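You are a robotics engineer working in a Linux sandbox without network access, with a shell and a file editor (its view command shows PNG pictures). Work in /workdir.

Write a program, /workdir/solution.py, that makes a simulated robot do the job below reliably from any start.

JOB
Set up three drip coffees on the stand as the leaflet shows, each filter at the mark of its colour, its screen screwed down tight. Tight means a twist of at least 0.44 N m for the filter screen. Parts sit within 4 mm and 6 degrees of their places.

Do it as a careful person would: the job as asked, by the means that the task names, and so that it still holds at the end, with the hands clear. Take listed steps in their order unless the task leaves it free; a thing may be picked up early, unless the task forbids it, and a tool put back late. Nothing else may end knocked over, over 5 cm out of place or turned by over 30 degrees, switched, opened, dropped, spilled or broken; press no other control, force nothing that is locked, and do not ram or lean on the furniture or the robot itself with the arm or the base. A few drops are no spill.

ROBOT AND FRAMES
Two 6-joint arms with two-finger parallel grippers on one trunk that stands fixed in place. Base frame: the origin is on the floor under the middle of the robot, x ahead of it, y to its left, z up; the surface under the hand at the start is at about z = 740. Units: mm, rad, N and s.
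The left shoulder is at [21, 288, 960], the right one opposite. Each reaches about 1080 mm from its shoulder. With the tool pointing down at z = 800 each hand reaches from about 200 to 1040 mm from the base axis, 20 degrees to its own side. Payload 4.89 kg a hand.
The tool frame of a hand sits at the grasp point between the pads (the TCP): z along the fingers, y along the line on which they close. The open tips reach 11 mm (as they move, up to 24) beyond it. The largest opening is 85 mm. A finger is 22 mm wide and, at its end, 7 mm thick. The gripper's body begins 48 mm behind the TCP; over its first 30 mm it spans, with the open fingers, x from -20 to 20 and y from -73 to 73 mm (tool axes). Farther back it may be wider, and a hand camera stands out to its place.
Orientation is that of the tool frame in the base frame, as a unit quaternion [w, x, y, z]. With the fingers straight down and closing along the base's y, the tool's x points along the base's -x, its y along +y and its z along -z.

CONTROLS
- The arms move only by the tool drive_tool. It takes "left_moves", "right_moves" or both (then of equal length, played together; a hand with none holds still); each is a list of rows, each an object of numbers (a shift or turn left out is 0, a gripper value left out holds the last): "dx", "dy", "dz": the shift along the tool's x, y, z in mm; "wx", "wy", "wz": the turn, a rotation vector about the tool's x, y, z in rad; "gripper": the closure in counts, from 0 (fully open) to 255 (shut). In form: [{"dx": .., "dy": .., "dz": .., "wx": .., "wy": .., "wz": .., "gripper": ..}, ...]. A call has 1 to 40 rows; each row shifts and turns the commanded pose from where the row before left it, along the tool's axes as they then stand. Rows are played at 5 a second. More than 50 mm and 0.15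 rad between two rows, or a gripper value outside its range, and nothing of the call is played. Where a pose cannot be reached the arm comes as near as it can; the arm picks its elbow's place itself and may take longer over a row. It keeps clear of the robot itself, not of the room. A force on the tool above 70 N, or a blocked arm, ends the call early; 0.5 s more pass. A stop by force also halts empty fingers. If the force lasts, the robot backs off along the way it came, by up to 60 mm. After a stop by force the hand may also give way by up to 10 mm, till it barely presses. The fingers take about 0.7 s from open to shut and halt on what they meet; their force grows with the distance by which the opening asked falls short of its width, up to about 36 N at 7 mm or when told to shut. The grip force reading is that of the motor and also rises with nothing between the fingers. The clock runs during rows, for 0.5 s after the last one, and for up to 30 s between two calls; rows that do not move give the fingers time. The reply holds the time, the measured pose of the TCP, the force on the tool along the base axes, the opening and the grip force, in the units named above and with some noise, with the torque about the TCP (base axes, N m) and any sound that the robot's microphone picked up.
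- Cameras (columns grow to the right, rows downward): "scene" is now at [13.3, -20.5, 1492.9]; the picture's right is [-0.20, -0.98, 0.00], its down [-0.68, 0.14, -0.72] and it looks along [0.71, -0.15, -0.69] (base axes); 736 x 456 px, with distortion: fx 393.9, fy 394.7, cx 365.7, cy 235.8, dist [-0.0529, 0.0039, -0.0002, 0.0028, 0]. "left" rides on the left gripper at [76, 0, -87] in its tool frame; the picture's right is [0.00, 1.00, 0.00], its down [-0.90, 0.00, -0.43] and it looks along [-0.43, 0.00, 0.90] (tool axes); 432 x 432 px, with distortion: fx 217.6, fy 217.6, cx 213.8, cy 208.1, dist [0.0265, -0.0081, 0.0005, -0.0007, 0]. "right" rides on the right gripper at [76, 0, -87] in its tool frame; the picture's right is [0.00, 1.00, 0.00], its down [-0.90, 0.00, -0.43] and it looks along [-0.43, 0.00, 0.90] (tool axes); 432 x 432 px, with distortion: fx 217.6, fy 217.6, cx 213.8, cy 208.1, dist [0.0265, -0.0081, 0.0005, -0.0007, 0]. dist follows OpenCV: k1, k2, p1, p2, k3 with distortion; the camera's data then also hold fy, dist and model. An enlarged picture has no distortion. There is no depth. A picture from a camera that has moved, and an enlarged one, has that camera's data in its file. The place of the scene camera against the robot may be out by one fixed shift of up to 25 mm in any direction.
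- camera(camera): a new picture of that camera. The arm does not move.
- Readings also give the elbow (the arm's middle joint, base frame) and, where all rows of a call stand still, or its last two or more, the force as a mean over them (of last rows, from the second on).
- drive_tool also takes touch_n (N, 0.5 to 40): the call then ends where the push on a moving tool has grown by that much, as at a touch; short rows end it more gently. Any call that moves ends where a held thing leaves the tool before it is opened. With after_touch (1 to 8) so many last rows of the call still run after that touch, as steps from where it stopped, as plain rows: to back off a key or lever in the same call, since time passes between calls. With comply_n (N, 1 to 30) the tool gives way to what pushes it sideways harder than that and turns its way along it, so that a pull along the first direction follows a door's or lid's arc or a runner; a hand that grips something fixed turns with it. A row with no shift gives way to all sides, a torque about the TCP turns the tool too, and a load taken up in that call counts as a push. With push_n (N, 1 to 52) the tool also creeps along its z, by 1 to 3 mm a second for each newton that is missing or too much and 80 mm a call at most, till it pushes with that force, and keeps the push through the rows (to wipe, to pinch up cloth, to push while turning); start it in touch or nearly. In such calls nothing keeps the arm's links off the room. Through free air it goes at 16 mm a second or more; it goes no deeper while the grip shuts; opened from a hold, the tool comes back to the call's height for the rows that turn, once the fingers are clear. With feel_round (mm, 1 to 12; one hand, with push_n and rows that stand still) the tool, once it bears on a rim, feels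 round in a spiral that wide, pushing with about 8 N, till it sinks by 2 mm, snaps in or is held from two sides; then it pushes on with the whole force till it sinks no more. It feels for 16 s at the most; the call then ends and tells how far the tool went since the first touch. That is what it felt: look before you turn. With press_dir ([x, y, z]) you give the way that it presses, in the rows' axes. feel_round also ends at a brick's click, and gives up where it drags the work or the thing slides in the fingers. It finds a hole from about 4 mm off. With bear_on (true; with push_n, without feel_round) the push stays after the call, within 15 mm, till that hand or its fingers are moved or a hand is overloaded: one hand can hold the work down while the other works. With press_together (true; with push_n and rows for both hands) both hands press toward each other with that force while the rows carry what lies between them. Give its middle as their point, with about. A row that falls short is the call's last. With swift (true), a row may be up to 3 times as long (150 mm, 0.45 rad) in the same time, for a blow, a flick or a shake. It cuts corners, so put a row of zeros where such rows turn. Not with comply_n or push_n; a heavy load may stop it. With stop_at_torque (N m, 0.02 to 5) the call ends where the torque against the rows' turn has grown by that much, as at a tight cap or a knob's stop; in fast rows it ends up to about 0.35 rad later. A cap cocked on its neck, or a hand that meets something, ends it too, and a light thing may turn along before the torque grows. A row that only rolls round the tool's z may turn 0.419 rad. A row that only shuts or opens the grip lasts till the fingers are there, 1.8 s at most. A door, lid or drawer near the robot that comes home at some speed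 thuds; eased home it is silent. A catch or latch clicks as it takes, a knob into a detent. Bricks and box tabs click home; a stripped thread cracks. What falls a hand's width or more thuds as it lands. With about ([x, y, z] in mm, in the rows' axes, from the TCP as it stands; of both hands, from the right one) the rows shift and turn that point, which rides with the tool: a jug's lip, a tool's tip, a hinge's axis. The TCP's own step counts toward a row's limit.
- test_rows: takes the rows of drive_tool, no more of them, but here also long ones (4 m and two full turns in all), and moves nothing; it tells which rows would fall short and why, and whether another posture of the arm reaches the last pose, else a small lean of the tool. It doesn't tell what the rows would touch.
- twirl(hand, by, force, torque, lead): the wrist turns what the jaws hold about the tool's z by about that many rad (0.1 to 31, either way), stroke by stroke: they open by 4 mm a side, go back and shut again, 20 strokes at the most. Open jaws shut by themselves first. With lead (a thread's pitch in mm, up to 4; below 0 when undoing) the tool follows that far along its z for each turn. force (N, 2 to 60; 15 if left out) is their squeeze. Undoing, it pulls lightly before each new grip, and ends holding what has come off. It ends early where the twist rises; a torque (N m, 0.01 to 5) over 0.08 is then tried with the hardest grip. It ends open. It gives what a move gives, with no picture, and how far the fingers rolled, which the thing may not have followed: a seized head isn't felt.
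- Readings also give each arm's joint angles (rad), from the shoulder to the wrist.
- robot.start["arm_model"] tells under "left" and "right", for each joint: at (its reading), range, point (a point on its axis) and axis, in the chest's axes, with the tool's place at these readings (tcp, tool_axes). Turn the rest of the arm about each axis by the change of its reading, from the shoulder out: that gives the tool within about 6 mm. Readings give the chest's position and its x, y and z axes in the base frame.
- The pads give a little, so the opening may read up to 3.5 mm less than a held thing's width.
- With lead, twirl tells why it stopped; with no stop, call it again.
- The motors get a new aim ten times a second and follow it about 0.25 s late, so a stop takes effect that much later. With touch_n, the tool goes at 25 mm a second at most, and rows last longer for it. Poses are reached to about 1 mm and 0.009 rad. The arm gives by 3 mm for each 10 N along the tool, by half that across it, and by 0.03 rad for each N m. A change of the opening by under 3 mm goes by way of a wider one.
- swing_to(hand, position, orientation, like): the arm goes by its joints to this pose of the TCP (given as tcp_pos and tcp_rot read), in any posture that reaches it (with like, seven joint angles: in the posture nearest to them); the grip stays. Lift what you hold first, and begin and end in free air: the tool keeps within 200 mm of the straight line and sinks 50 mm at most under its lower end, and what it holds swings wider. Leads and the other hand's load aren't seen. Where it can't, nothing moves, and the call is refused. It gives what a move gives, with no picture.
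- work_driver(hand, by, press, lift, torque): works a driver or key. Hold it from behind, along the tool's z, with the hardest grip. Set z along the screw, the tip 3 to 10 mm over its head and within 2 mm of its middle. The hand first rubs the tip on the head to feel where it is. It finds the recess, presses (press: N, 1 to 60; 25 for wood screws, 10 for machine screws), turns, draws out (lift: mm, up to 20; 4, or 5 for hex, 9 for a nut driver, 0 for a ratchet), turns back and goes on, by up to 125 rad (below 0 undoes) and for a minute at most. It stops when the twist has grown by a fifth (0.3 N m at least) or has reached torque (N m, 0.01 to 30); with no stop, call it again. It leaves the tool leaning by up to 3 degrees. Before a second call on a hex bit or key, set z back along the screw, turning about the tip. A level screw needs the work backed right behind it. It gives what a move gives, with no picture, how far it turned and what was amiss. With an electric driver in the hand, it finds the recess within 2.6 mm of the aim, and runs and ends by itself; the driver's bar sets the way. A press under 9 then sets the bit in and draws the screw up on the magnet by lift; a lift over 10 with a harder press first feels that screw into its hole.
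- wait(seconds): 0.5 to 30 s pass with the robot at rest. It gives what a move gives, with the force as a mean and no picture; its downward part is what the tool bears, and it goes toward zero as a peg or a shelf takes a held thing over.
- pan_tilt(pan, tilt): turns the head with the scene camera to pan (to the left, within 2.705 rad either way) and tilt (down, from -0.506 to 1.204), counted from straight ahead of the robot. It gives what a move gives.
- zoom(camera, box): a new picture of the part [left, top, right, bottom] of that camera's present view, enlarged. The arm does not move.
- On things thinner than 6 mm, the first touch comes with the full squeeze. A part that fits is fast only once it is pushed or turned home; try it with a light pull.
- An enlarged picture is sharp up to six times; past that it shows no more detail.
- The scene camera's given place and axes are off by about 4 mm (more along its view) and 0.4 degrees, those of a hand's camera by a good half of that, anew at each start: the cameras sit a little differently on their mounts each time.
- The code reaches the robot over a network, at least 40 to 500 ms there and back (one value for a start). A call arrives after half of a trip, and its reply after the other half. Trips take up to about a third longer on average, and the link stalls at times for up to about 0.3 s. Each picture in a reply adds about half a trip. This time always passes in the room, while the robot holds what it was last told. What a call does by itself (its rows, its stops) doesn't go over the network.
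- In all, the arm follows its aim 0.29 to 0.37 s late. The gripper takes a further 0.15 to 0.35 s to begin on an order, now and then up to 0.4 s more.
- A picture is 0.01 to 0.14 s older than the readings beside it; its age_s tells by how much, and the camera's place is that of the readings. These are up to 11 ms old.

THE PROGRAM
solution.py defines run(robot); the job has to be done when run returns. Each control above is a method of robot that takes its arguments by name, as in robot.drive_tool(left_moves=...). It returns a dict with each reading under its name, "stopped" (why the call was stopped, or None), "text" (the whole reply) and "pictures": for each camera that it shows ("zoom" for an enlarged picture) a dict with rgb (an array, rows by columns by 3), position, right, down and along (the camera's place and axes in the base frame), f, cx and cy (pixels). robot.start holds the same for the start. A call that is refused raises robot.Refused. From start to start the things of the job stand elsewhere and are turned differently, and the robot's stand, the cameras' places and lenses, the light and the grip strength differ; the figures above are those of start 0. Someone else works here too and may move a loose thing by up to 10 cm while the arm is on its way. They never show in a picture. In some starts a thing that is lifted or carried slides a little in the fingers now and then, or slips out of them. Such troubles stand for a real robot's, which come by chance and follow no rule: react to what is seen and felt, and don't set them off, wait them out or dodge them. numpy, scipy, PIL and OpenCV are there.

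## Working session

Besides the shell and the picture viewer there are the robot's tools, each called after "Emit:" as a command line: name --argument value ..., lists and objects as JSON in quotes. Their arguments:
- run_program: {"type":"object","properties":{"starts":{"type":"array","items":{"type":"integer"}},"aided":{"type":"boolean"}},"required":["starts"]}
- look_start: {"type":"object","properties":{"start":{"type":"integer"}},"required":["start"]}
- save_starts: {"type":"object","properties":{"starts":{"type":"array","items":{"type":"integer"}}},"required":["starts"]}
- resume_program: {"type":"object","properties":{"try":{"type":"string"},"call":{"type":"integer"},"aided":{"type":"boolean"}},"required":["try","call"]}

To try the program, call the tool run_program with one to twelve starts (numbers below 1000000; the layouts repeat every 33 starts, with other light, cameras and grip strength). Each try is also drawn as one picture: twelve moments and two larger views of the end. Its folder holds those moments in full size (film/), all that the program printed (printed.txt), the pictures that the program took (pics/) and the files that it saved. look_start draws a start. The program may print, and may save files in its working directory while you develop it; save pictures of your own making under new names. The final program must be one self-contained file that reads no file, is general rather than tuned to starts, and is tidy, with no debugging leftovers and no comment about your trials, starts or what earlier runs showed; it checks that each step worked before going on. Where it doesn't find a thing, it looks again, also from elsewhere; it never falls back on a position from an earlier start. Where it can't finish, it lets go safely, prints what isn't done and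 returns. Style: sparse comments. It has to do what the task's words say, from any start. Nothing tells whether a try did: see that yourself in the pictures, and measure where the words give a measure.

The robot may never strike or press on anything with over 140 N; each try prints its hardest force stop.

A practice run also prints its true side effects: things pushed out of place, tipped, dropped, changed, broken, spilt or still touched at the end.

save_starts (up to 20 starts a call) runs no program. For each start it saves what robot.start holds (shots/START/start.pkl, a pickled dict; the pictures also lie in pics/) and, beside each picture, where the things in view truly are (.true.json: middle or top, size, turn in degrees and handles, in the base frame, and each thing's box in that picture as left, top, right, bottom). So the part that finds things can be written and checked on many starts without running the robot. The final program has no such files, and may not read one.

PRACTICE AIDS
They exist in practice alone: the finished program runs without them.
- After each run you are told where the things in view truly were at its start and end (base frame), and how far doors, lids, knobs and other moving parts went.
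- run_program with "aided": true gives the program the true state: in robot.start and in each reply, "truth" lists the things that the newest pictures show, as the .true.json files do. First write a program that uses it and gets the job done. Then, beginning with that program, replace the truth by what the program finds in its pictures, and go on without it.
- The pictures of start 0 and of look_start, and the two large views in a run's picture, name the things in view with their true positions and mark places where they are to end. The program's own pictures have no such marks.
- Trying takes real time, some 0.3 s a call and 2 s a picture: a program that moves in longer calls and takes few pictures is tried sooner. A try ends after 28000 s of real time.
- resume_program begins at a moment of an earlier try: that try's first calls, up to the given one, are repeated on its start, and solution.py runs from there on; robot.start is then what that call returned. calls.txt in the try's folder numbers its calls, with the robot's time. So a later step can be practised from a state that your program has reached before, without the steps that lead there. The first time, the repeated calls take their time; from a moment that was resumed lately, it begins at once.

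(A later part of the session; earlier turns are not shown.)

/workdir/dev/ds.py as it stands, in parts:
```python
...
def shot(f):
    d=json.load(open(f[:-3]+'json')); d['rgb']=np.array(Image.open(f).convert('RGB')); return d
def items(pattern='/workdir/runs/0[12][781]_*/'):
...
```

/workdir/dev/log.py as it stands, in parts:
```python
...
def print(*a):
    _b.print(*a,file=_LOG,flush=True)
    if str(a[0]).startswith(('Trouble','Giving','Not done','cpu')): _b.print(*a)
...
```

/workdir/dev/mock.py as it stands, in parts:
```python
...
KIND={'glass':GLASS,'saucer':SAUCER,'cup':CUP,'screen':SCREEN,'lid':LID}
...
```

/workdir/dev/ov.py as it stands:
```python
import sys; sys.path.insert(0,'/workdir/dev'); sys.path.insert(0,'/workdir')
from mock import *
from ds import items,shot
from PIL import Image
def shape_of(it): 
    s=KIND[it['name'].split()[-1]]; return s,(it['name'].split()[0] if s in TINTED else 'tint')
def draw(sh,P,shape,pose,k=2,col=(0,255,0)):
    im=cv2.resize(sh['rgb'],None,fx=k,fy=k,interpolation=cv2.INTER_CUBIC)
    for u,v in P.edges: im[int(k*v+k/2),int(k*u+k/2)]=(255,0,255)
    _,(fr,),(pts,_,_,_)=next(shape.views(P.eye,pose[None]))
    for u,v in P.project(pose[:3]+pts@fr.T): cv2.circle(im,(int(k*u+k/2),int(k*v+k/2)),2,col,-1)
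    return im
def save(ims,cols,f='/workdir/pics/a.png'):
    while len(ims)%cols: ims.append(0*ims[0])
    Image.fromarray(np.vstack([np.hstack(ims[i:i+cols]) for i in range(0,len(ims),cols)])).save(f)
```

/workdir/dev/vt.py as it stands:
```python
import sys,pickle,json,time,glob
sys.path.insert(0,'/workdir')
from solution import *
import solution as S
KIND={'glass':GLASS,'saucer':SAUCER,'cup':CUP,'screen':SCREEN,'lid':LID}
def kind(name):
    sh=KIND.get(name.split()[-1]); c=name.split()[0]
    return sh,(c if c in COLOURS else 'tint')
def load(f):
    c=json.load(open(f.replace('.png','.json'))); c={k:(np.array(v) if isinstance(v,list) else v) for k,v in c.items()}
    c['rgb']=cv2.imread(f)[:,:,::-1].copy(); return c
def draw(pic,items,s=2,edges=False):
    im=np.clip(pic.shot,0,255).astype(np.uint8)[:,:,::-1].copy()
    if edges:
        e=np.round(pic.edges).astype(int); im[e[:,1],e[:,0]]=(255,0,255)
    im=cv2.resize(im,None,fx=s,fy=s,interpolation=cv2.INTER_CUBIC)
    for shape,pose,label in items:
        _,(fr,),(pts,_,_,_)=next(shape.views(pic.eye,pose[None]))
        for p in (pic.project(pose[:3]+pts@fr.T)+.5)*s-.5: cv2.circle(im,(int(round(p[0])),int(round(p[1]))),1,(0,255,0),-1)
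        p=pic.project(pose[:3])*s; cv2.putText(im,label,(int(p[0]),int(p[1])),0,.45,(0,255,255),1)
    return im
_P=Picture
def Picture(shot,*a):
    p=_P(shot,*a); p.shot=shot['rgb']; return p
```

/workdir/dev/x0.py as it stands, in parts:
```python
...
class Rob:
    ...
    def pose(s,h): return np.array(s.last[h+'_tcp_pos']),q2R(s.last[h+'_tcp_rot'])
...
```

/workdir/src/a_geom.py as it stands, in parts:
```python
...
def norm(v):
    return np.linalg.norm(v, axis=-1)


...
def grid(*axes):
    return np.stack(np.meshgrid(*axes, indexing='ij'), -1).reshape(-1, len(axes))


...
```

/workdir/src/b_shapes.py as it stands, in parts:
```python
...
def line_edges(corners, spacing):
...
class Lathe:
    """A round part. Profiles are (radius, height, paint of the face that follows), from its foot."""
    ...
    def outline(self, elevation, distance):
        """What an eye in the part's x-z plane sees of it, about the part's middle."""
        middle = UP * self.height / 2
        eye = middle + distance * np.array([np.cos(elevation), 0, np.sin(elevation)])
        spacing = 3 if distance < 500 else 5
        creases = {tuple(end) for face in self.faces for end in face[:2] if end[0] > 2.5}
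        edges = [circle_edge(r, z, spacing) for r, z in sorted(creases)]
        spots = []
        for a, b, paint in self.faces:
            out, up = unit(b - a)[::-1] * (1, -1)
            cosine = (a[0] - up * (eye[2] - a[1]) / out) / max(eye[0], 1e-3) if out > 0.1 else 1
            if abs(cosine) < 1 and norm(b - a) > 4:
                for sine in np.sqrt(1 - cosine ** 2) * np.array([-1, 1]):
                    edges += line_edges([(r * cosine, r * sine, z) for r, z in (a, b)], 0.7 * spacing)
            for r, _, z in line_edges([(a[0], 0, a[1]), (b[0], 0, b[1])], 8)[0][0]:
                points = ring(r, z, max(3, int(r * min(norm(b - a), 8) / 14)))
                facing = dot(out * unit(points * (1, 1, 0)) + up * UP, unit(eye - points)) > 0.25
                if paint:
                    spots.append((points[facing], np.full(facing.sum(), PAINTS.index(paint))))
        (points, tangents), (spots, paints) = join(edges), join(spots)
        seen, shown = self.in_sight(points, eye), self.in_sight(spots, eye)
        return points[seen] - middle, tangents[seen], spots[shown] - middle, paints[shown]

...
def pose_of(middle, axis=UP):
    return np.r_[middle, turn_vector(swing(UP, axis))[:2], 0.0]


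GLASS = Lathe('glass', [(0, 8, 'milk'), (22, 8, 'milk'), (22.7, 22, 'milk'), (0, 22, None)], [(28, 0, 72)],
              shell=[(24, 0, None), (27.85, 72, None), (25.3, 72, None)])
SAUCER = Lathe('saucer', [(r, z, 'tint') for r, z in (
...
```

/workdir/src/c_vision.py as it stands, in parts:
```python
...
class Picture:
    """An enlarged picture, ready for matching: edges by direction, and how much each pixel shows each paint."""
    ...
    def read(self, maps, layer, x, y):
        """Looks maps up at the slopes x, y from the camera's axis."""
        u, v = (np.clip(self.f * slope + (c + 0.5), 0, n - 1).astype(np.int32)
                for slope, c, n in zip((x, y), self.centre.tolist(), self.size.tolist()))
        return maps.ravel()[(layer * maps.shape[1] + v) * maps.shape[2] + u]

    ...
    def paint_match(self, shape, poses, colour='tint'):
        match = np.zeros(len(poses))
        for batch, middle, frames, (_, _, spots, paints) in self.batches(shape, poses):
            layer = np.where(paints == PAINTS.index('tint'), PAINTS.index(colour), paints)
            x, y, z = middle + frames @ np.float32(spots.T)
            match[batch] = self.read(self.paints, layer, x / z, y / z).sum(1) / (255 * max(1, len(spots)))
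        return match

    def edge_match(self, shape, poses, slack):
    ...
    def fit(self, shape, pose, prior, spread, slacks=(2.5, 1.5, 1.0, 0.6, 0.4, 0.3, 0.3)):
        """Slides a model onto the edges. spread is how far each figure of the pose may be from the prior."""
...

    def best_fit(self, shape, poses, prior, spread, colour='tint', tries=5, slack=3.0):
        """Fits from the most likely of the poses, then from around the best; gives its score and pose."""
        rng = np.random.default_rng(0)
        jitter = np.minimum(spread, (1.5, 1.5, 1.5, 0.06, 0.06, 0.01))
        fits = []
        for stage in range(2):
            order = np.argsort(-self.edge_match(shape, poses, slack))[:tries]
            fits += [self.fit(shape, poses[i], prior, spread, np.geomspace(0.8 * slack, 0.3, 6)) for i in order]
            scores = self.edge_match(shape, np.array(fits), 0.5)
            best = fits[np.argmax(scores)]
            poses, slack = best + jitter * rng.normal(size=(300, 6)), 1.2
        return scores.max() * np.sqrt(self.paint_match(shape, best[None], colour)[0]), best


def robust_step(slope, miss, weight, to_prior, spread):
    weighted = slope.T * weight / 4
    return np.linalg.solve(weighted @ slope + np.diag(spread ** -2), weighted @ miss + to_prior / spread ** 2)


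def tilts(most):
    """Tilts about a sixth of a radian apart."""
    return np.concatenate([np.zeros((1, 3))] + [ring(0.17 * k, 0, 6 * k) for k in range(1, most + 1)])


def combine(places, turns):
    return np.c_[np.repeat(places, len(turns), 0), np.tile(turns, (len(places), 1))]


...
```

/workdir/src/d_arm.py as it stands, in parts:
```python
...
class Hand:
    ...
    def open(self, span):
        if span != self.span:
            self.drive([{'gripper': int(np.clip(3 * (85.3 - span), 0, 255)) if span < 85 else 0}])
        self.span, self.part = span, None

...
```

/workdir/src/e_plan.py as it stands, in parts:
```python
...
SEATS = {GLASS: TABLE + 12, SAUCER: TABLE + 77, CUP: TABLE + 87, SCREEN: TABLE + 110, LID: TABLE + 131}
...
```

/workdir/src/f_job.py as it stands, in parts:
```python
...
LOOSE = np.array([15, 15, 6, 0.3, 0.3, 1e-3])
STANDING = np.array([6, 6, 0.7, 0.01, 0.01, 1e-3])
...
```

```bash
cd /workdir; python - <<'EOF'
import re
s=open('src/b_shapes.py').read()
s=s.replace("""GLASS = Lathe('glass', [(0, 8, 'milk'), (22, 8, 'milk'), (22.7, 22, 'milk'), (0, 22, None)], [(28, 0, 72)],
              shell=[(24, 0, None), (27.85, 72, None), (25.3, 72, None)])""",
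"""GLASS = Lathe('glass', [(0, 8, 'milk'), (21.4, 8, 'milk'), (22, 22, 'milk'), (0, 22, None)], [(28, 0, 72)],
              shell=[(24, 0, None), (28, 72, None), (25, 72, None)])""")
s=s.replace("""                    edges += line_edges([(r * cosine, r * sine, z) for r, z in (a, b)], 0.7 * spacing)""",
"""                    edges += line_edges([(r * cosine, r * sine, z) for r, z in (a, b)],
                                        0.6 * spacing / max(np.cos(elevation), 0.1))""")
open('src/b_shapes.py','w').write(s)
s=open('src/c_vision.py').read()
old=s[s.index("    def best_fit("):s.index("def robust_step")]
new='''    def best_fit(self, shape, poses, prior, spread, colour='tint', tries=5, slack=3.0):
        """Fits from the most likely of the poses, then from around the best; gives its score and pose."""
        def rate(poses, slack):
            return self.edge_match(shape, poses, slack) - 0.012 * (((poses - prior) / spread) ** 2).sum(1)

        rng = np.random.default_rng(0)
        jitter = np.minimum(spread, (1.5, 1.5, 1.5, 0.06, 0.06, 0.01))
        fits = []
        for stage in range(2):
            order = np.argsort(-rate(poses, slack))[:tries]
            fits += [self.fit(shape, poses[i], prior, spread, np.geomspace(0.8 * slack, 0.3, 6)) for i in order]
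            scores = rate(np.array(fits), 0.5)
            best = fits[np.argmax(scores)]
            poses, slack = best + jitter * rng.normal(size=(600, 6)), 1.0
        return scores.max() * np.sqrt(self.paint_match(shape, best[None], colour)[0]), best


'''
s=s.replace(old,new)
open('src/c_vision.py','w').write(s)
EOF
cat > dev/chk.py <<'EOF'
import sys; sys.path.insert(0,'/workdir/dev')
from ov import *
def meas(P,shape,colour,pose,spread,reach=9):
    near = np.arange(-reach, reach + 1, 3)
    poses = combine(pose[:3] + grid(near, near, near[np.abs(near) < spread[2]]), pose[3:] + tilts(2 if spread[3] > 0.1 else 0))
    return P.best_fit(shape, poses, pose, spread, colour, tries=8)
I=[it for it in items() if it['kind'] in('check','seat') and it['well']!='None' and norm(it['est']-it['truth'])<12]
out=[]
for it in I:
    shape,colour=shape_of(it); P=Picture(shot(it['file']),it['mount'])
    goal=pose_of(np.r_[it['goal'][:2],SEATS[shape]+shape.height/2])
    s1,p1=meas(P,shape,colour,goal,STANDING); s2,p2=meas(P,shape,colour,goal,LOOSE)
    out.append((it['run'],it['n'],it['kind'],shape.name,s1,s2,p1[:3]-it['truth'],p2[:3]-it['truth'],np.degrees(norm(p2[3:5])),it['ttilt'],it['truth'][2]-goal[2],p2[2]-goal[2]))
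    o=out[-1]
    if o[9]>1 or abs(o[10])>1.5 or s2-s1>.03 or o[8]>3 or s1<.55 or norm(o[6][:2])>1.6: print(*o[:4],'%.2f %.2f'%(s1,s2),np.round(o[6],1),np.round(o[7],1),'tilt %.1f true %d dz %.1f est %.1f'%o[8:],flush=True)
for nm in KIND:
    O=[o for o in out if o[3]==nm and o[9]<2 and abs(o[10])<1.5]
    if O: print(nm,len(O),'s1 %.2f'%np.mean([o[4] for o in O]),'xy1 rms %.2f'%np.sqrt(np.mean([o[6][:2]@o[6][:2] for o in O])),'xy2 rms %.2f'%np.sqrt(np.mean([o[7][:2]@o[7][:2] for o in O])),'z2 %.2f sd %.2f'%(np.mean([o[7][2] for o in O]),np.std([o[7][2] for o in O])),'tilt',np.round(np.percentile([o[8] for o in O],[50,90,100]),1))
EOF
time python dev/chk.py
```

```text
018_start1 187 seat saucer 0.78 0.79 [-0.5  0.2  0.1] [-0.7  0.6  1.7] tilt 7.4 true 0 dz 0.5 est 2.2
018_start1 399 check screen 0.64 0.64 [-0.2 -0.4  0.3] [-0.3 -0.8  2.4] tilt 5.3 true 0 dz 0.0 est 2.4
018_start1 415 seat cup 0.45 0.47 [-1.1 -0.7  0.1] [-1.4 -0.3 -0.1] tilt 0.9 true 0 dz 0.0 est -0.1
018_start10 260 check cup 0.76 0.77 [-1.3  1.1 -0.1] [-1.3  1.1 -0.2] tilt 0.4 true 0 dz 0.0 est -0.2
018_start10 320 check screen 0.73 0.76 [-0.7  0.4  0.2] [-1.   0.1 -0.9] tilt 0.6 true 0 dz 0.0 est -0.9
018_start11 52 check glass 0.60 0.92 [-2.8  1.5 -0.4] [-0.7 -0.  -0.3] tilt 4.8 true 5 dz 2.0 est 1.7
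018_start11 159 seat glass 0.62 0.86 [-1.4  1.2 -0.3] [ 0.6 -0.4 -0. ] tilt 4.9 true 5 dz 2.0 est 2.0
018_start11 252 seat glass 0.60 0.81 [-1.   1.3 -0.6] [ 0.5 -0.7 -0.4] tilt 4.7 true 5 dz 2.0 est 1.6
018_start11 332 seat glass 0.59 0.80 [-0.4  1.5 -0.5] [ 0.6 -0.8 -0.1] tilt 4.8 true 5 dz 2.0 est 1.9
018_start11 402 seat glass 0.59 0.86 [-2.1  0.7 -1.1] [-0.7 -0.5 -0.1] tilt 4.8 true 5 dz 2.0 est 1.9
018_start11 433 seat saucer 0.76 0.77 [ 0.2 -0.2  0. ] [-0.2  0.1  1.7] tilt 10.6 true 0 dz 0.5 est 2.2
018_start11 490 check cup 0.88 0.90 [-0.6 -1.5 -0.7] [-0.6 -1.5 -0.8] tilt 0.5 true 0 dz 0.0 est -0.8
018_start16 96 check glass 0.67 0.89 [-1.1  1.6 -1.4] [ 0.4 -0.  -0.3] tilt 5.1 true 5 dz 2.0 est 1.7
018_start16 282 seat saucer 0.77 0.74 [ 0.3  0.  -0. ] [ 1.7 -0.1 -1.7] tilt 11.3 true 0 dz 0.5 est -1.2
018_start16 304 seat saucer 0.75 0.80 [-0.   0.2 -0. ] [0.3 0.5 1.5] tilt 7.6 true 0 dz 0.5 est 2.0
018_start16 321 seat saucer 0.77 0.79 [-0.1  0.6 -0.2] [0.  0.9 0.5] tilt 5.2 true 0 dz 0.5 est 1.0
018_start16 498 seat cup 0.53 0.54 [-0.2 -0.4  0.1] [-0.3 -0.4 -0.1] tilt 0.5 true 0 dz 0.0 est -0.1
018_start16 568 seat cup 0.54 0.56 [-0.3 -0.4 -0.1] [-0.3 -0.4 -0. ] tilt 0.9 true 0 dz 0.0 est -0.0
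018_start16 580 check screen 0.63 0.69 [ 0.2  0.1 -0.1] [ 0.  -0.6 -0.9] tilt 1.0 true 0 dz 0.0 est -0.9
018_start2 188 seat saucer 0.81 0.84 [ 0.1 -0.3  0.4] [ 0.1 -0.3  0.6] tilt 1.4 true 0 dz 0.5 est 1.1
018_start2 239 check screen 0.70 0.71 [ 0.5 -1.5 -0.2] [ 0.3 -2.4 -2.7] tilt 1.1 true 0 dz 0.0 est -2.7
018_start2 364 check screen 0.63 0.66 [-0.5 -0.3  0.2] [-1.6 -2.4 -3.6] tilt 1.8 true 0 dz 0.0 est -3.6
018_start2 381 seat cup 0.49 0.50 [-0.7  0.4 -0.1] [-0.8  0.5 -0.2] tilt 0.8 true 0 dz 0.0 est -0.2
018_start5 199 seat saucer 0.89 0.79 [ 1.3 -0.  -0.3] [ 0.2 -0.1 -3.5] tilt 6.7 true 0 dz 0.5 est -3.0
018_start5 243 seat cup 0.58 0.61 [ 0.7 -0.1 -0.4] [ 0.7 -0.2 -0.6] tilt 1.0 true 0 dz 0.0 est -0.6
018_start9 211 seat saucer 0.78 0.80 [-0.3 -0.4 -0. ] [-0.3 -0.3  0.5] tilt 3.2 true 0 dz 0.5 est 1.0
018_start9 248 seat saucer 0.79 0.81 [-0.1 -0.1 -0.2] [-0.  -0.1  0.1] tilt 3.0 true 0 dz 0.5 est 0.6
018_start9 370 check screen 0.60 0.63 [-0.4 -0.5  0.2] [-0.2 -0.2  4.1] tilt 4.6 true 0 dz 0.0 est 4.1
018_start9 387 seat cup 0.46 0.38 [-0.1 -0.1  0.1] [0.2 2.7 0.7] tilt 5.9 true 0 dz 0.0 est 0.7
018_start9 454 seat cup 0.52 0.56 [-0.1 -0.4  0. ] [-0.6 -1.1 -0.4] tilt 1.0 true 0 dz 0.0 est -0.4
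021_start7 138 seat saucer 0.81 0.83 [ 0.2 -0.5 -0.1] [ 0.2 -0.1  1.1] tilt 6.2 true 0 dz 0.5 est 1.6
021_start8 119 check screen 0.59 0.64 [-0.8  0.  -0.2] [-1.6  0.9 -2.5] tilt 0.9 true 0 dz 0.0 est -2.5
glass 66 s1 0.86 xy1 rms 0.65 xy2 rms 0.69 z2 -0.19 sd 0.21 tilt [0.4 0.6 1.2]
saucer 61 s1 0.84 xy1 rms 0.65 xy2 rms 0.67 z2 -0.03 sd 0.69 tilt [ 0.4  5.2 11.3]
cup 54 s1 0.78 xy1 rms 0.70 xy2 rms 0.87 z2 -0.15 sd 0.37 tilt [0.5 0.9 5.9]
screen 20 s1 0.69 xy1 rms 0.80 xy2 rms 1.24 z2 -0.38 sd 1.60 tilt [0.7 2.  5.3]
real	3m7.738s
user	3m11.257s
sys	0m1.210s
```

```bash
cd /workdir; cat dev/t2.py dev/t3.py dev/t4.py; ls shots; grep -h "BRING\|stand \[" runs/018_start5/log.txt | cut -c1-200 | tail -3;  grep -h "BRING\|stand \[" runs/018_start10/log.txt | cut -c1-200 | sed -n '1,6p;$p'; grep -h "PLACE" runs/018_start{5,10}/log.txt | cut -c1-100
```

```text
import sys; sys.path.insert(0,'/workdir/dev')
from vt import *
r=pickle.load(open('runs/017_start3/room.pkl','rb')); M=r['mounts']
def ev(shape,colour,items):
    out=[]
    for n,side,t in items:
        p=Picture(load(f'runs/017_start3/pics/{n:03d}_zoom.png'),M[side]); t=pose_of(np.array(t,float))
        near=np.arange(-3,4,3)
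        sc,po=p.best_fit(shape,combine(t[:3]+grid(near,near,near),tilts(0)),t,LOOSE,colour,tries=4)
        out.append((round(sc,2),np.round(po[:3]-t[:3],1).tolist()))
    return out
def scr(R,k,neck,top=42,th=2):
    return Lathe('screen',[(r,z,'steel') for r,z in ((0,0),(R,0),(R,th),(5,th),(5,15),(3.8,15),(3.8,neck),(k,neck),(k,top),(0,top))],[(23,0,3),(8,3,42)])
it=[(276,'right',(741,-493,769)),(370,'right',(809,-264,769)),(467,'right',(892,-442,769)),(296,'right',(832,26,871)),(389,'right',(833,-68,871)),(486,'right',(835,-165,871))]
for a in [(23,8,30),(23.25,8,30),(23.5,8,30),(23.25,8.2,30),(23.25,7.8,30),(23.25,8,30,42,1.5),(23,8,30,42,3)]:
    print(a,ev(scr(*a),'tint',it))
import sys,resource; sys.path.insert(0,'/workdir/dev')
from vt import *
print(resource.getrusage(0).ru_maxrss/1e3)
class B:
    def __init__(s,d,ns): s.start=pickle.load(open('shots/3/start.pkl','rb')); s.f=[f'{d}/pics/{n:03d}_zoom.png' for n in ns]
    def pan_tilt(s,**k): pass
    def zoom(s,**k): return {'pictures':{'zoom':load(s.f.pop(0))}}
j=Job(B('runs/017_start3',[5,6,7,8])); j.park=lambda h:None
t=time.time(); j.survey(); print(time.time()-t,j.missing(),j.room.table,resource.getrusage(0).ru_maxrss/1e3)
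import sys; sys.path.insert(0,'/workdir/dev')
from mock import *
R=load_room('/workdir/runs/018_start9/room.pkl'); R.parts=[]
rot=tool(0,np.radians(-70)); 
for h in HEADINGS:
    r=tool(h,np.radians(-75))
    if abs(r[0,2]-.97)<.01: rot=r
p=np.array([860,-160,860.])-70*rot[:,2]
P,Q=R.route('left',(PARKED['left'],tool(np.pi)),(p,rot),hand_balls(72))
sp,ro,b=posture('left',P,Q)
np.set_printoptions(linewidth=200,suppress=True)
for i in range(0,10): print(np.round(P[i]),np.round(b[i,[0,3,6,8,10,12],:3]).astype(int).tolist())
print()
R=load_room('/workdir/runs/018_start9/room.pkl'); R.parts=[p for p in R.parts if p.shape is LID]
R.stand[:2]=851,-66
for w in R.wells():
    for s in (GLASS,SAUCER,CUP,SCREEN):
        P=Part(s,'red',pose_of(np.r_[w[:2],SEATS[s]+s.height/2])); P.well=0; R.parts.append(P)
b=arm_balls('right',np.array([860,-160,KNOB_HEIGHT+20]),tool(np.radians(-2)),hand_balls(26)); R.other_arm=b[b[:,3]>5]
P,Q=R.route('left',(PARKED['left'],tool(np.pi)),(p,rot),hand_balls(72))
sp,ro,b=posture('left',P,Q)
for i in range(0,10): print(np.round(P[i]),np.round(b[i,[0,3,6,8,10,12],:3]).astype(int).tolist())
0
1
10
11
12
13
14
15
16
17
18
19
2
3
4
5
6
7
8
9
  456/1131 #280 stand [796.05 -75.56 752.     0.     0.     2.38] ['red', 'gold', 'blue'] table [ 6.594e+02 -6.691e+01 -1.000e-02] leaflet [ 1.08477e+03 -5.61500e+01 -2.00000e-02] boards [[867.15, 249
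  456/1158 #285 stand [796.05 -75.56 752.     0.     0.     2.38] ['red', 'gold', 'blue'] table [ 6.5941e+02 -6.7030e+01 -1.0000e-02] leaflet [ 1.08477e+03 -5.61500e+01 -2.00000e-02] boards [[867.26, 
  456/1190 #290 stand [796.05 -75.56 752.     0.     0.     2.38] ['red', 'gold', 'blue'] table [ 6.594e+02 -6.690e+01 -1.000e-02] leaflet [ 1.08475e+03 -5.61500e+01 -2.00000e-02] boards [[866.83, 249
    6/  90 #7 stand [856.35 -37.9  752.     0.     0.     3.41] ['red', 'gold', 'blue'] table [ 6.5524e+02 -6.4480e+01  1.0000e-02] leaflet [ 1.08208e+03 -5.12300e+01  2.20000e-01] boards [[866.83, 22
  mount [-2.26 -2.09  0.91] [-0.15  0.01 -0.02] stand [859.72 -45.69] 195.23 4 truth d=[-0.3  0.3  0. ] tilt 0
  mount [ 0.78 -1.19  1.35] [-0.25  0.3  -0.12] stand [859.25 -45.7 ] 195.28 4 truth d=[-0.8  0.3  0. ] tilt 0
   80/ 167 #25 stand [859.48 -45.7  752.     0.     0.     3.41] ['red', 'gold', 'blue'] table [ 6.5837e+02 -7.2280e+01  1.0000e-02] leaflet [ 1.08521e+03 -5.90300e+01  2.20000e-01] boards [[869.96, 2
   80/ 167 #25 BRING [859.48 -45.7  752.     0.     0.     3.41]
  122/ 237 #47 BRING [859.48 -45.7  752.     0.     0.     3.41]
  603/1372 #356 stand [ 818.3  -111.32  752.      0.      0.      2.86] ['red', 'gold', 'blue'] table [ 6.583e+02 -7.224e+01  1.000e-02] leaflet [ 1.08557e+03 -5.94400e+01  2.20000e-01] boards [[864.7
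   95/ 199 #33 PLACE glass [ 858.8 -145.7  788. ] 0 head 285
  126/ 289 #53 PLACE glass [791.2 -80.4 788. ] 1 head 285
  165/ 373 #68 PLACE glass [791.2 -80.4 788. ] 1 head 285
  198/ 438 #91 PLACE glass [723. -16. 788.] 2 head 300
  230/ 500 #113 PLACE red saucer [ 857.  -144.9  826.5] 0 head 285
  263/ 582 #137 PLACE gold saucer [791.3 -81.9 826.5] 1 head 285
  295/ 670 #160 PLACE blue saucer [722.3 -17.3 826.5] 2 head 165
  332/ 756 #179 PLACE red cup [ 859.1 -145.6  852. ] 0 head 330
  365/ 827 #197 PLACE gold cup [792.1 -82.5 852. ] 1 head 90
  397/ 888 #218 PLACE blue cup [723.8 -16.7 852. ] 2 head 345
  434/ 946 #241 PLACE screen [ 859.  -146.5  871. ] 0 head 60
  103/ 201 #33 PLACE screen [ 803.4 -447.3  769. ] None head 285
  174/ 343 #69 PLACE glass [ 905.5 -145.1  788. ] 0 head 300
  243/ 495 #117 PLACE glass [ 815.8 -119.5  788. ] 1 head 285
  278/ 559 #140 PLACE glass [725.6 -93.  788. ] 2 head 285
  314/ 663 #162 PLACE gold saucer [ 816.6 -118.5  826.5] 1 head 300
  350/ 761 #181 PLACE blue saucer [725.7 -93.5 826.5] 2 head 15
  396/ 866 #206 PLACE red saucer [ 907.  -144.   826.5] 0 head 330
  434/ 943 #224 PLACE red cup [ 907.4 -144.8  852. ] 0 head 60
  474/1009 #246 PLACE gold cup [ 815.9 -117.5  852. ] 1 head 315
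  515/1082 #269 PLACE blue cup [725.8 -94.3 852. ] 2 head 45
  578/1190 #306 PLACE screen [ 908.1 -144.4  871. ] 0 head 45
```

```bash
cd /workdir && ls && ls src dev && wc -l src/*.py && cat build.sh && cat src/a_geom.py src/b_shapes.py
```

```text
build.sh
dev
dump.py
mont.py
pics
runs
shots
solution.py
src
start0
stats.py
dev:
chk.py
ds.py
err.py
log.py
m1.py
m2.py
meas.py
mock.py
only_survey.py
ov.py
radii.py
t1.py
t2.py
t3.py
t4.py
tw.py
vt.py
x0.py
x1.py

src:
a_geom.py
b_shapes.py
c_vision.py
d_arm.py
e_plan.py
f_job.py
   72 src/a_geom.py
  130 src/b_shapes.py
  222 src/c_vision.py
  282 src/d_arm.py
  160 src/e_plan.py
  611 src/f_job.py
 1477 total
#!/bin/bash
cd /workdir; cat src/[a-y]_*.py > solution.py; if [ -n "$1" ]; then cat "$@" >> solution.py; fi; python -c "import ast;ast.parse(open('solution.py').read())"
"""Sets up three drip coffees on their stand: glass, saucer, cup, screen (screwed tight), lid."""
from functools import lru_cache

import cv2
import numpy as np
from scipy.optimize import least_squares, linear_sum_assignment
from scipy.spatial import cKDTree
from scipy.spatial.transform import Rotation

TABLE = 740.0
UP = np.array([0.0, 0.0, 1.0])
COLOURS = ('red', 'gold', 'blue')
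PAINTS = COLOURS + ('dark', 'milk', 'steel', 'wood', 'bamboo', 'paper', 'tint')


class Trouble(Exception):
    """A step did not work."""


# ---------------------------------------------------------------- geometry

def norm(v):
    return np.linalg.norm(v, axis=-1)


def unit(v):
    return v / np.maximum(norm(v), 1e-9)[..., None]


def dot(a, b):
    return (a * b).sum(-1)


def turn(vector):
    vector = np.asarray(vector, float)
    return Rotation.from_rotvec(vector.reshape(-1, 3)).as_matrix().reshape(vector.shape + (3,))


def turn_vector(matrix):
    return Rotation.from_matrix(matrix).as_rotvec()


def spin(angle):
    return turn(np.multiply.outer(angle, UP))


def swing(a, b):
    """The shortest rotation that takes direction a to direction b."""
    axis = np.cross(a, b)
    return turn(unit(axis) * np.arctan2(norm(axis), dot(a, b))[..., None])


def angle_between(a, b):
    return np.degrees(np.arctan2(norm(np.cross(a, b)), dot(a, b)))


def apply(matrix, vector):
    return (matrix @ np.asarray(vector)[..., None])[..., 0]


def grid(*axes):
    return np.stack(np.meshgrid(*axes, indexing='ij'), -1).reshape(-1, len(axes))


def ring(radius, z, count):
    a = (np.arange(count) + 0.5) * 2 * np.pi / count
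    return np.stack([radius * np.cos(a), radius * np.sin(a), np.full(count, float(z))], 1)


def ramp(x, low, high):
    return np.clip((x - low) / (high - low), 0, 1)


# ---------------------------------------------------------------- shapes

def circle_edge(radius, z, spacing, centre=(0, 0, 0)):
    points = ring(radius, z, max(10, int(2 * np.pi * radius / spacing)))
    return points + centre, unit(np.cross(UP, points))


def line_edges(corners, spacing):
    edges = []
    for a, b in zip(np.array(corners[:-1], float), np.array(corners[1:], float)):
        count = max(1, round(norm(b - a) / spacing))
        along = (np.arange(count)[:, None] + 0.5) / count
        edges.append((a + along * (b - a), np.tile(unit(b - a), (count, 1))))
    return edges


def rectangle(x, y, width, depth, z):
    return [(x + i * width / 2, y + j * depth / 2, z) for i, j in ((-1, -1), (1, -1), (1, 1), (-1, 1), (-1, -1))]


def join(pairs):
    return tuple(np.concatenate(column) for column in zip(*pairs))


class Rigid:
    """A thing that turns only about the vertical: its edges, and spots of known paint."""

    def __init__(self, edges, spots):
        self.outline = join(edges) + join([(np.array(p, float), np.full(len(p), PAINTS.index(paint)))
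                                           for paint, p in spots])

    def views(self, eye, poses):
        for group in np.array_split(np.arange(len(poses)), len(poses) // 20000 + 1):
            yield group, spin(poses[group, 5]), self.outline


class Lathe:
    """A round part. Profiles are (radius, height, paint of the face that follows), from its foot."""

    def __init__(self, name, profile, blocks, shell=()):
        self.name, self.blocks = name, blocks
        self.radius = max(r for r, _, _ in blocks)
        self.height = max(top for _, _, top in blocks)
        self.faces = [(np.array(a[:2], float), np.array(b[:2], float), a[2])
                      for line in (profile, shell) for a, b in zip(line, line[1:])]
        section = np.zeros((4 * 80, 4 * 45), np.uint8)
        cv2.fillPoly(section, [np.array([(4 * r, 4 * z + 8) for r, z, _ in profile], np.int32)], 1)
        self.section = cv2.erode(section, np.ones((5, 5), np.uint8)).astype(bool)

    def in_sight(self, points, eye):
        rays = points[:, None] + unit(eye - points)[:, None] * np.arange(1, 90, 0.8)[:, None]
        r = np.clip(4 * norm(rays[..., :2]) + 0.5, 0, self.section.shape[1] - 1).astype(int)
        z = np.clip(4 * rays[..., 2] + 8.5, 0, self.section.shape[0] - 1).astype(int)
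        return ~self.section[z, r].any(1)

    @lru_cache(maxsize=None)
    def outline(self, elevation, distance):
        """What an eye in the part's x-z plane sees of it, about the part's middle."""
        middle = UP * self.height / 2
        eye = middle + distance * np.array([np.cos(elevation), 0, np.sin(elevation)])
        spacing = 3 if distance < 500 else 5
        creases = {tuple(end) for face in self.faces for end in face[:2] if end[0] > 2.5}
        edges = [circle_edge(r, z, spacing) for r, z in sorted(creases)]
        spots = []
        for a, b, paint in self.faces:
            out, up = unit(b - a)[::-1] * (1, -1)
            cosine = (a[0] - up * (eye[2] - a[1]) / out) / max(eye[0], 1e-3) if out > 0.1 else 1
            if abs(cosine) < 1 and norm(b - a) > 4:
                for sine in np.sqrt(1 - cosine ** 2) * np.array([-1, 1]):
                    edges += line_edges([(r * cosine, r * sine, z) for r, z in (a, b)],
                                        0.6 * spacing / max(np.cos(elevation), 0.1))
            for r, _, z in line_edges([(a[0], 0, a[1]), (b[0], 0, b[1])], 8)[0][0]:
                points = ring(r, z, max(3, int(r * min(norm(b - a), 8) / 14)))
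                facing = dot(out * unit(points * (1, 1, 0)) + up * UP, unit(eye - points)) > 0.25
                if paint:
                    spots.append((points[facing], np.full(facing.sum(), PAINTS.index(paint))))
        (points, tangents), (spots, paints) = join(edges), join(spots)
        seen, shown = self.in_sight(points, eye), self.in_sight(spots, eye)
        return points[seen] - middle, tangents[seen], spots[shown] - middle, paints[shown]

    def views(self, eye, poses):
        axis, to_eye = axis_of(poses), eye - poses[:, :3]
        side = unit(np.cross(axis, to_eye) + 1e-6)
        frames = np.stack([np.cross(side, axis), side, axis], -1)
        elevation = np.round(np.arcsin(np.clip(dot(axis, unit(to_eye)), -1, 1)) / 0.05)
        keys = elevation + 1j * np.round(8 * np.log(norm(to_eye)))
        for key in np.unique(keys):
            group = np.flatnonzero(keys == key)
            yield group, frames[group], self.outline(0.05 * key.real, np.exp(key.imag / 8))


def axis_of(pose):
    """A pose is x, y, z of the middle, a tilt (rotation vector about x and y) and a turn about z."""
    return turn(pose[..., 3:6] * (1, 1, 0))[..., 2]


def pose_of(middle, axis=UP):
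    return np.r_[middle, turn_vector(swing(UP, axis))[:2], 0.0]


GLASS = Lathe('glass', [(0, 8, 'milk'), (21.4, 8, 'milk'), (22, 22, 'milk'), (0, 22, None)], [(28, 0, 72)],
              shell=[(24, 0, None), (28, 72, None), (25, 72, None)])
SAUCER = Lathe('saucer', [(r, z, 'tint') for r, z in (
    (0, 0), (24, 0), (24, 7), (40, 7), (40, 19), (37.7, 19), (37.7, 10), (31.2, 10), (31.2, 16), (29.3, 16),
    (29.3, 10), (0, 10))], [(24, 0, 7), (40, 7, 19)])
CUP = Lathe('cup', [(0, 0, 'tint'), (28, 0, 'tint'), (28, 50, 'tint'), (25, 50, 'tint'), (25, 18, 'dark'),
                    (0, 18, None)], [(28, 0, 50)])
SCREEN = Lathe('screen', [(r, z, 'steel') for r, z in (
    (0, 0), (23.25, 0), (23.25, 2), (5, 2), (5, 15), (3.8, 15), (3.8, 30), (7.8, 30), (7.8, 42), (0, 42))],
    [(23, 0, 3), (8, 3, 42)])
LID = Lathe('lid', [(r, z, 'tint') for r, z in (
    (0, 0), (24, 0), (24, 6), (29.5, 6), (29.5, 8), (24, 8), (24, 19), (20, 22))]
    + [(9, 22, 'dark'), (9, 36, 'dark'), (0, 36, None)], [(29.5, 0, 8), (24, 8, 22), (9, 22, 36)])
TINTED = (SAUCER, CUP, LID)

WELLS = grid([-94.0, 0.0, 94.0], [8.0], [12.0])
MARKS = [grid(x + np.array([-15, 0, 15]), [-40], [12]) for x in WELLS[:, 0]]
STAND = Rigid(line_edges(rectangle(0, 0, 270, 110, 12), 10)
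              + [circle_edge(25.7, 0, 5, well) for well in WELLS]
              + [edge for x in WELLS[:, 0] for edge in line_edges(rectangle(x, -40, 50, 18, 12), 6)],
              [('wood', grid([-128, -47, 47, 128], [-20, 15, 45], [12])), ('tint', np.concatenate(MARKS))])
BOARD = Rigid(line_edges(rectangle(0, 0, 260, 330, 4), 12),
              [('bamboo', grid(np.linspace(-110, 110, 5), np.linspace(-140, 140, 6), [4]))])
LEAFLET = Rigid(line_edges([(0, -213, 0), (0, 213, 0), (150, 213, 265), (150, -213, 265), (0, -213, 0)], 12),
                [('paper', [(150 * t, y, 265 * t) for t in (0.05, 0.5, 0.92) for y in range(-190, 191, 76)])])
TABLE_TOP = Rigid(line_edges([(600, 600, 0), (50, 600, 0)], 15) + line_edges([(0, 550, 0), (0, -550, 0)], 15)
                  + line_edges([(50, -600, 0), (600, -600, 0)], 15),
                  [('steel', grid([15, 200, 400], [-575, 575], [0]))])
```

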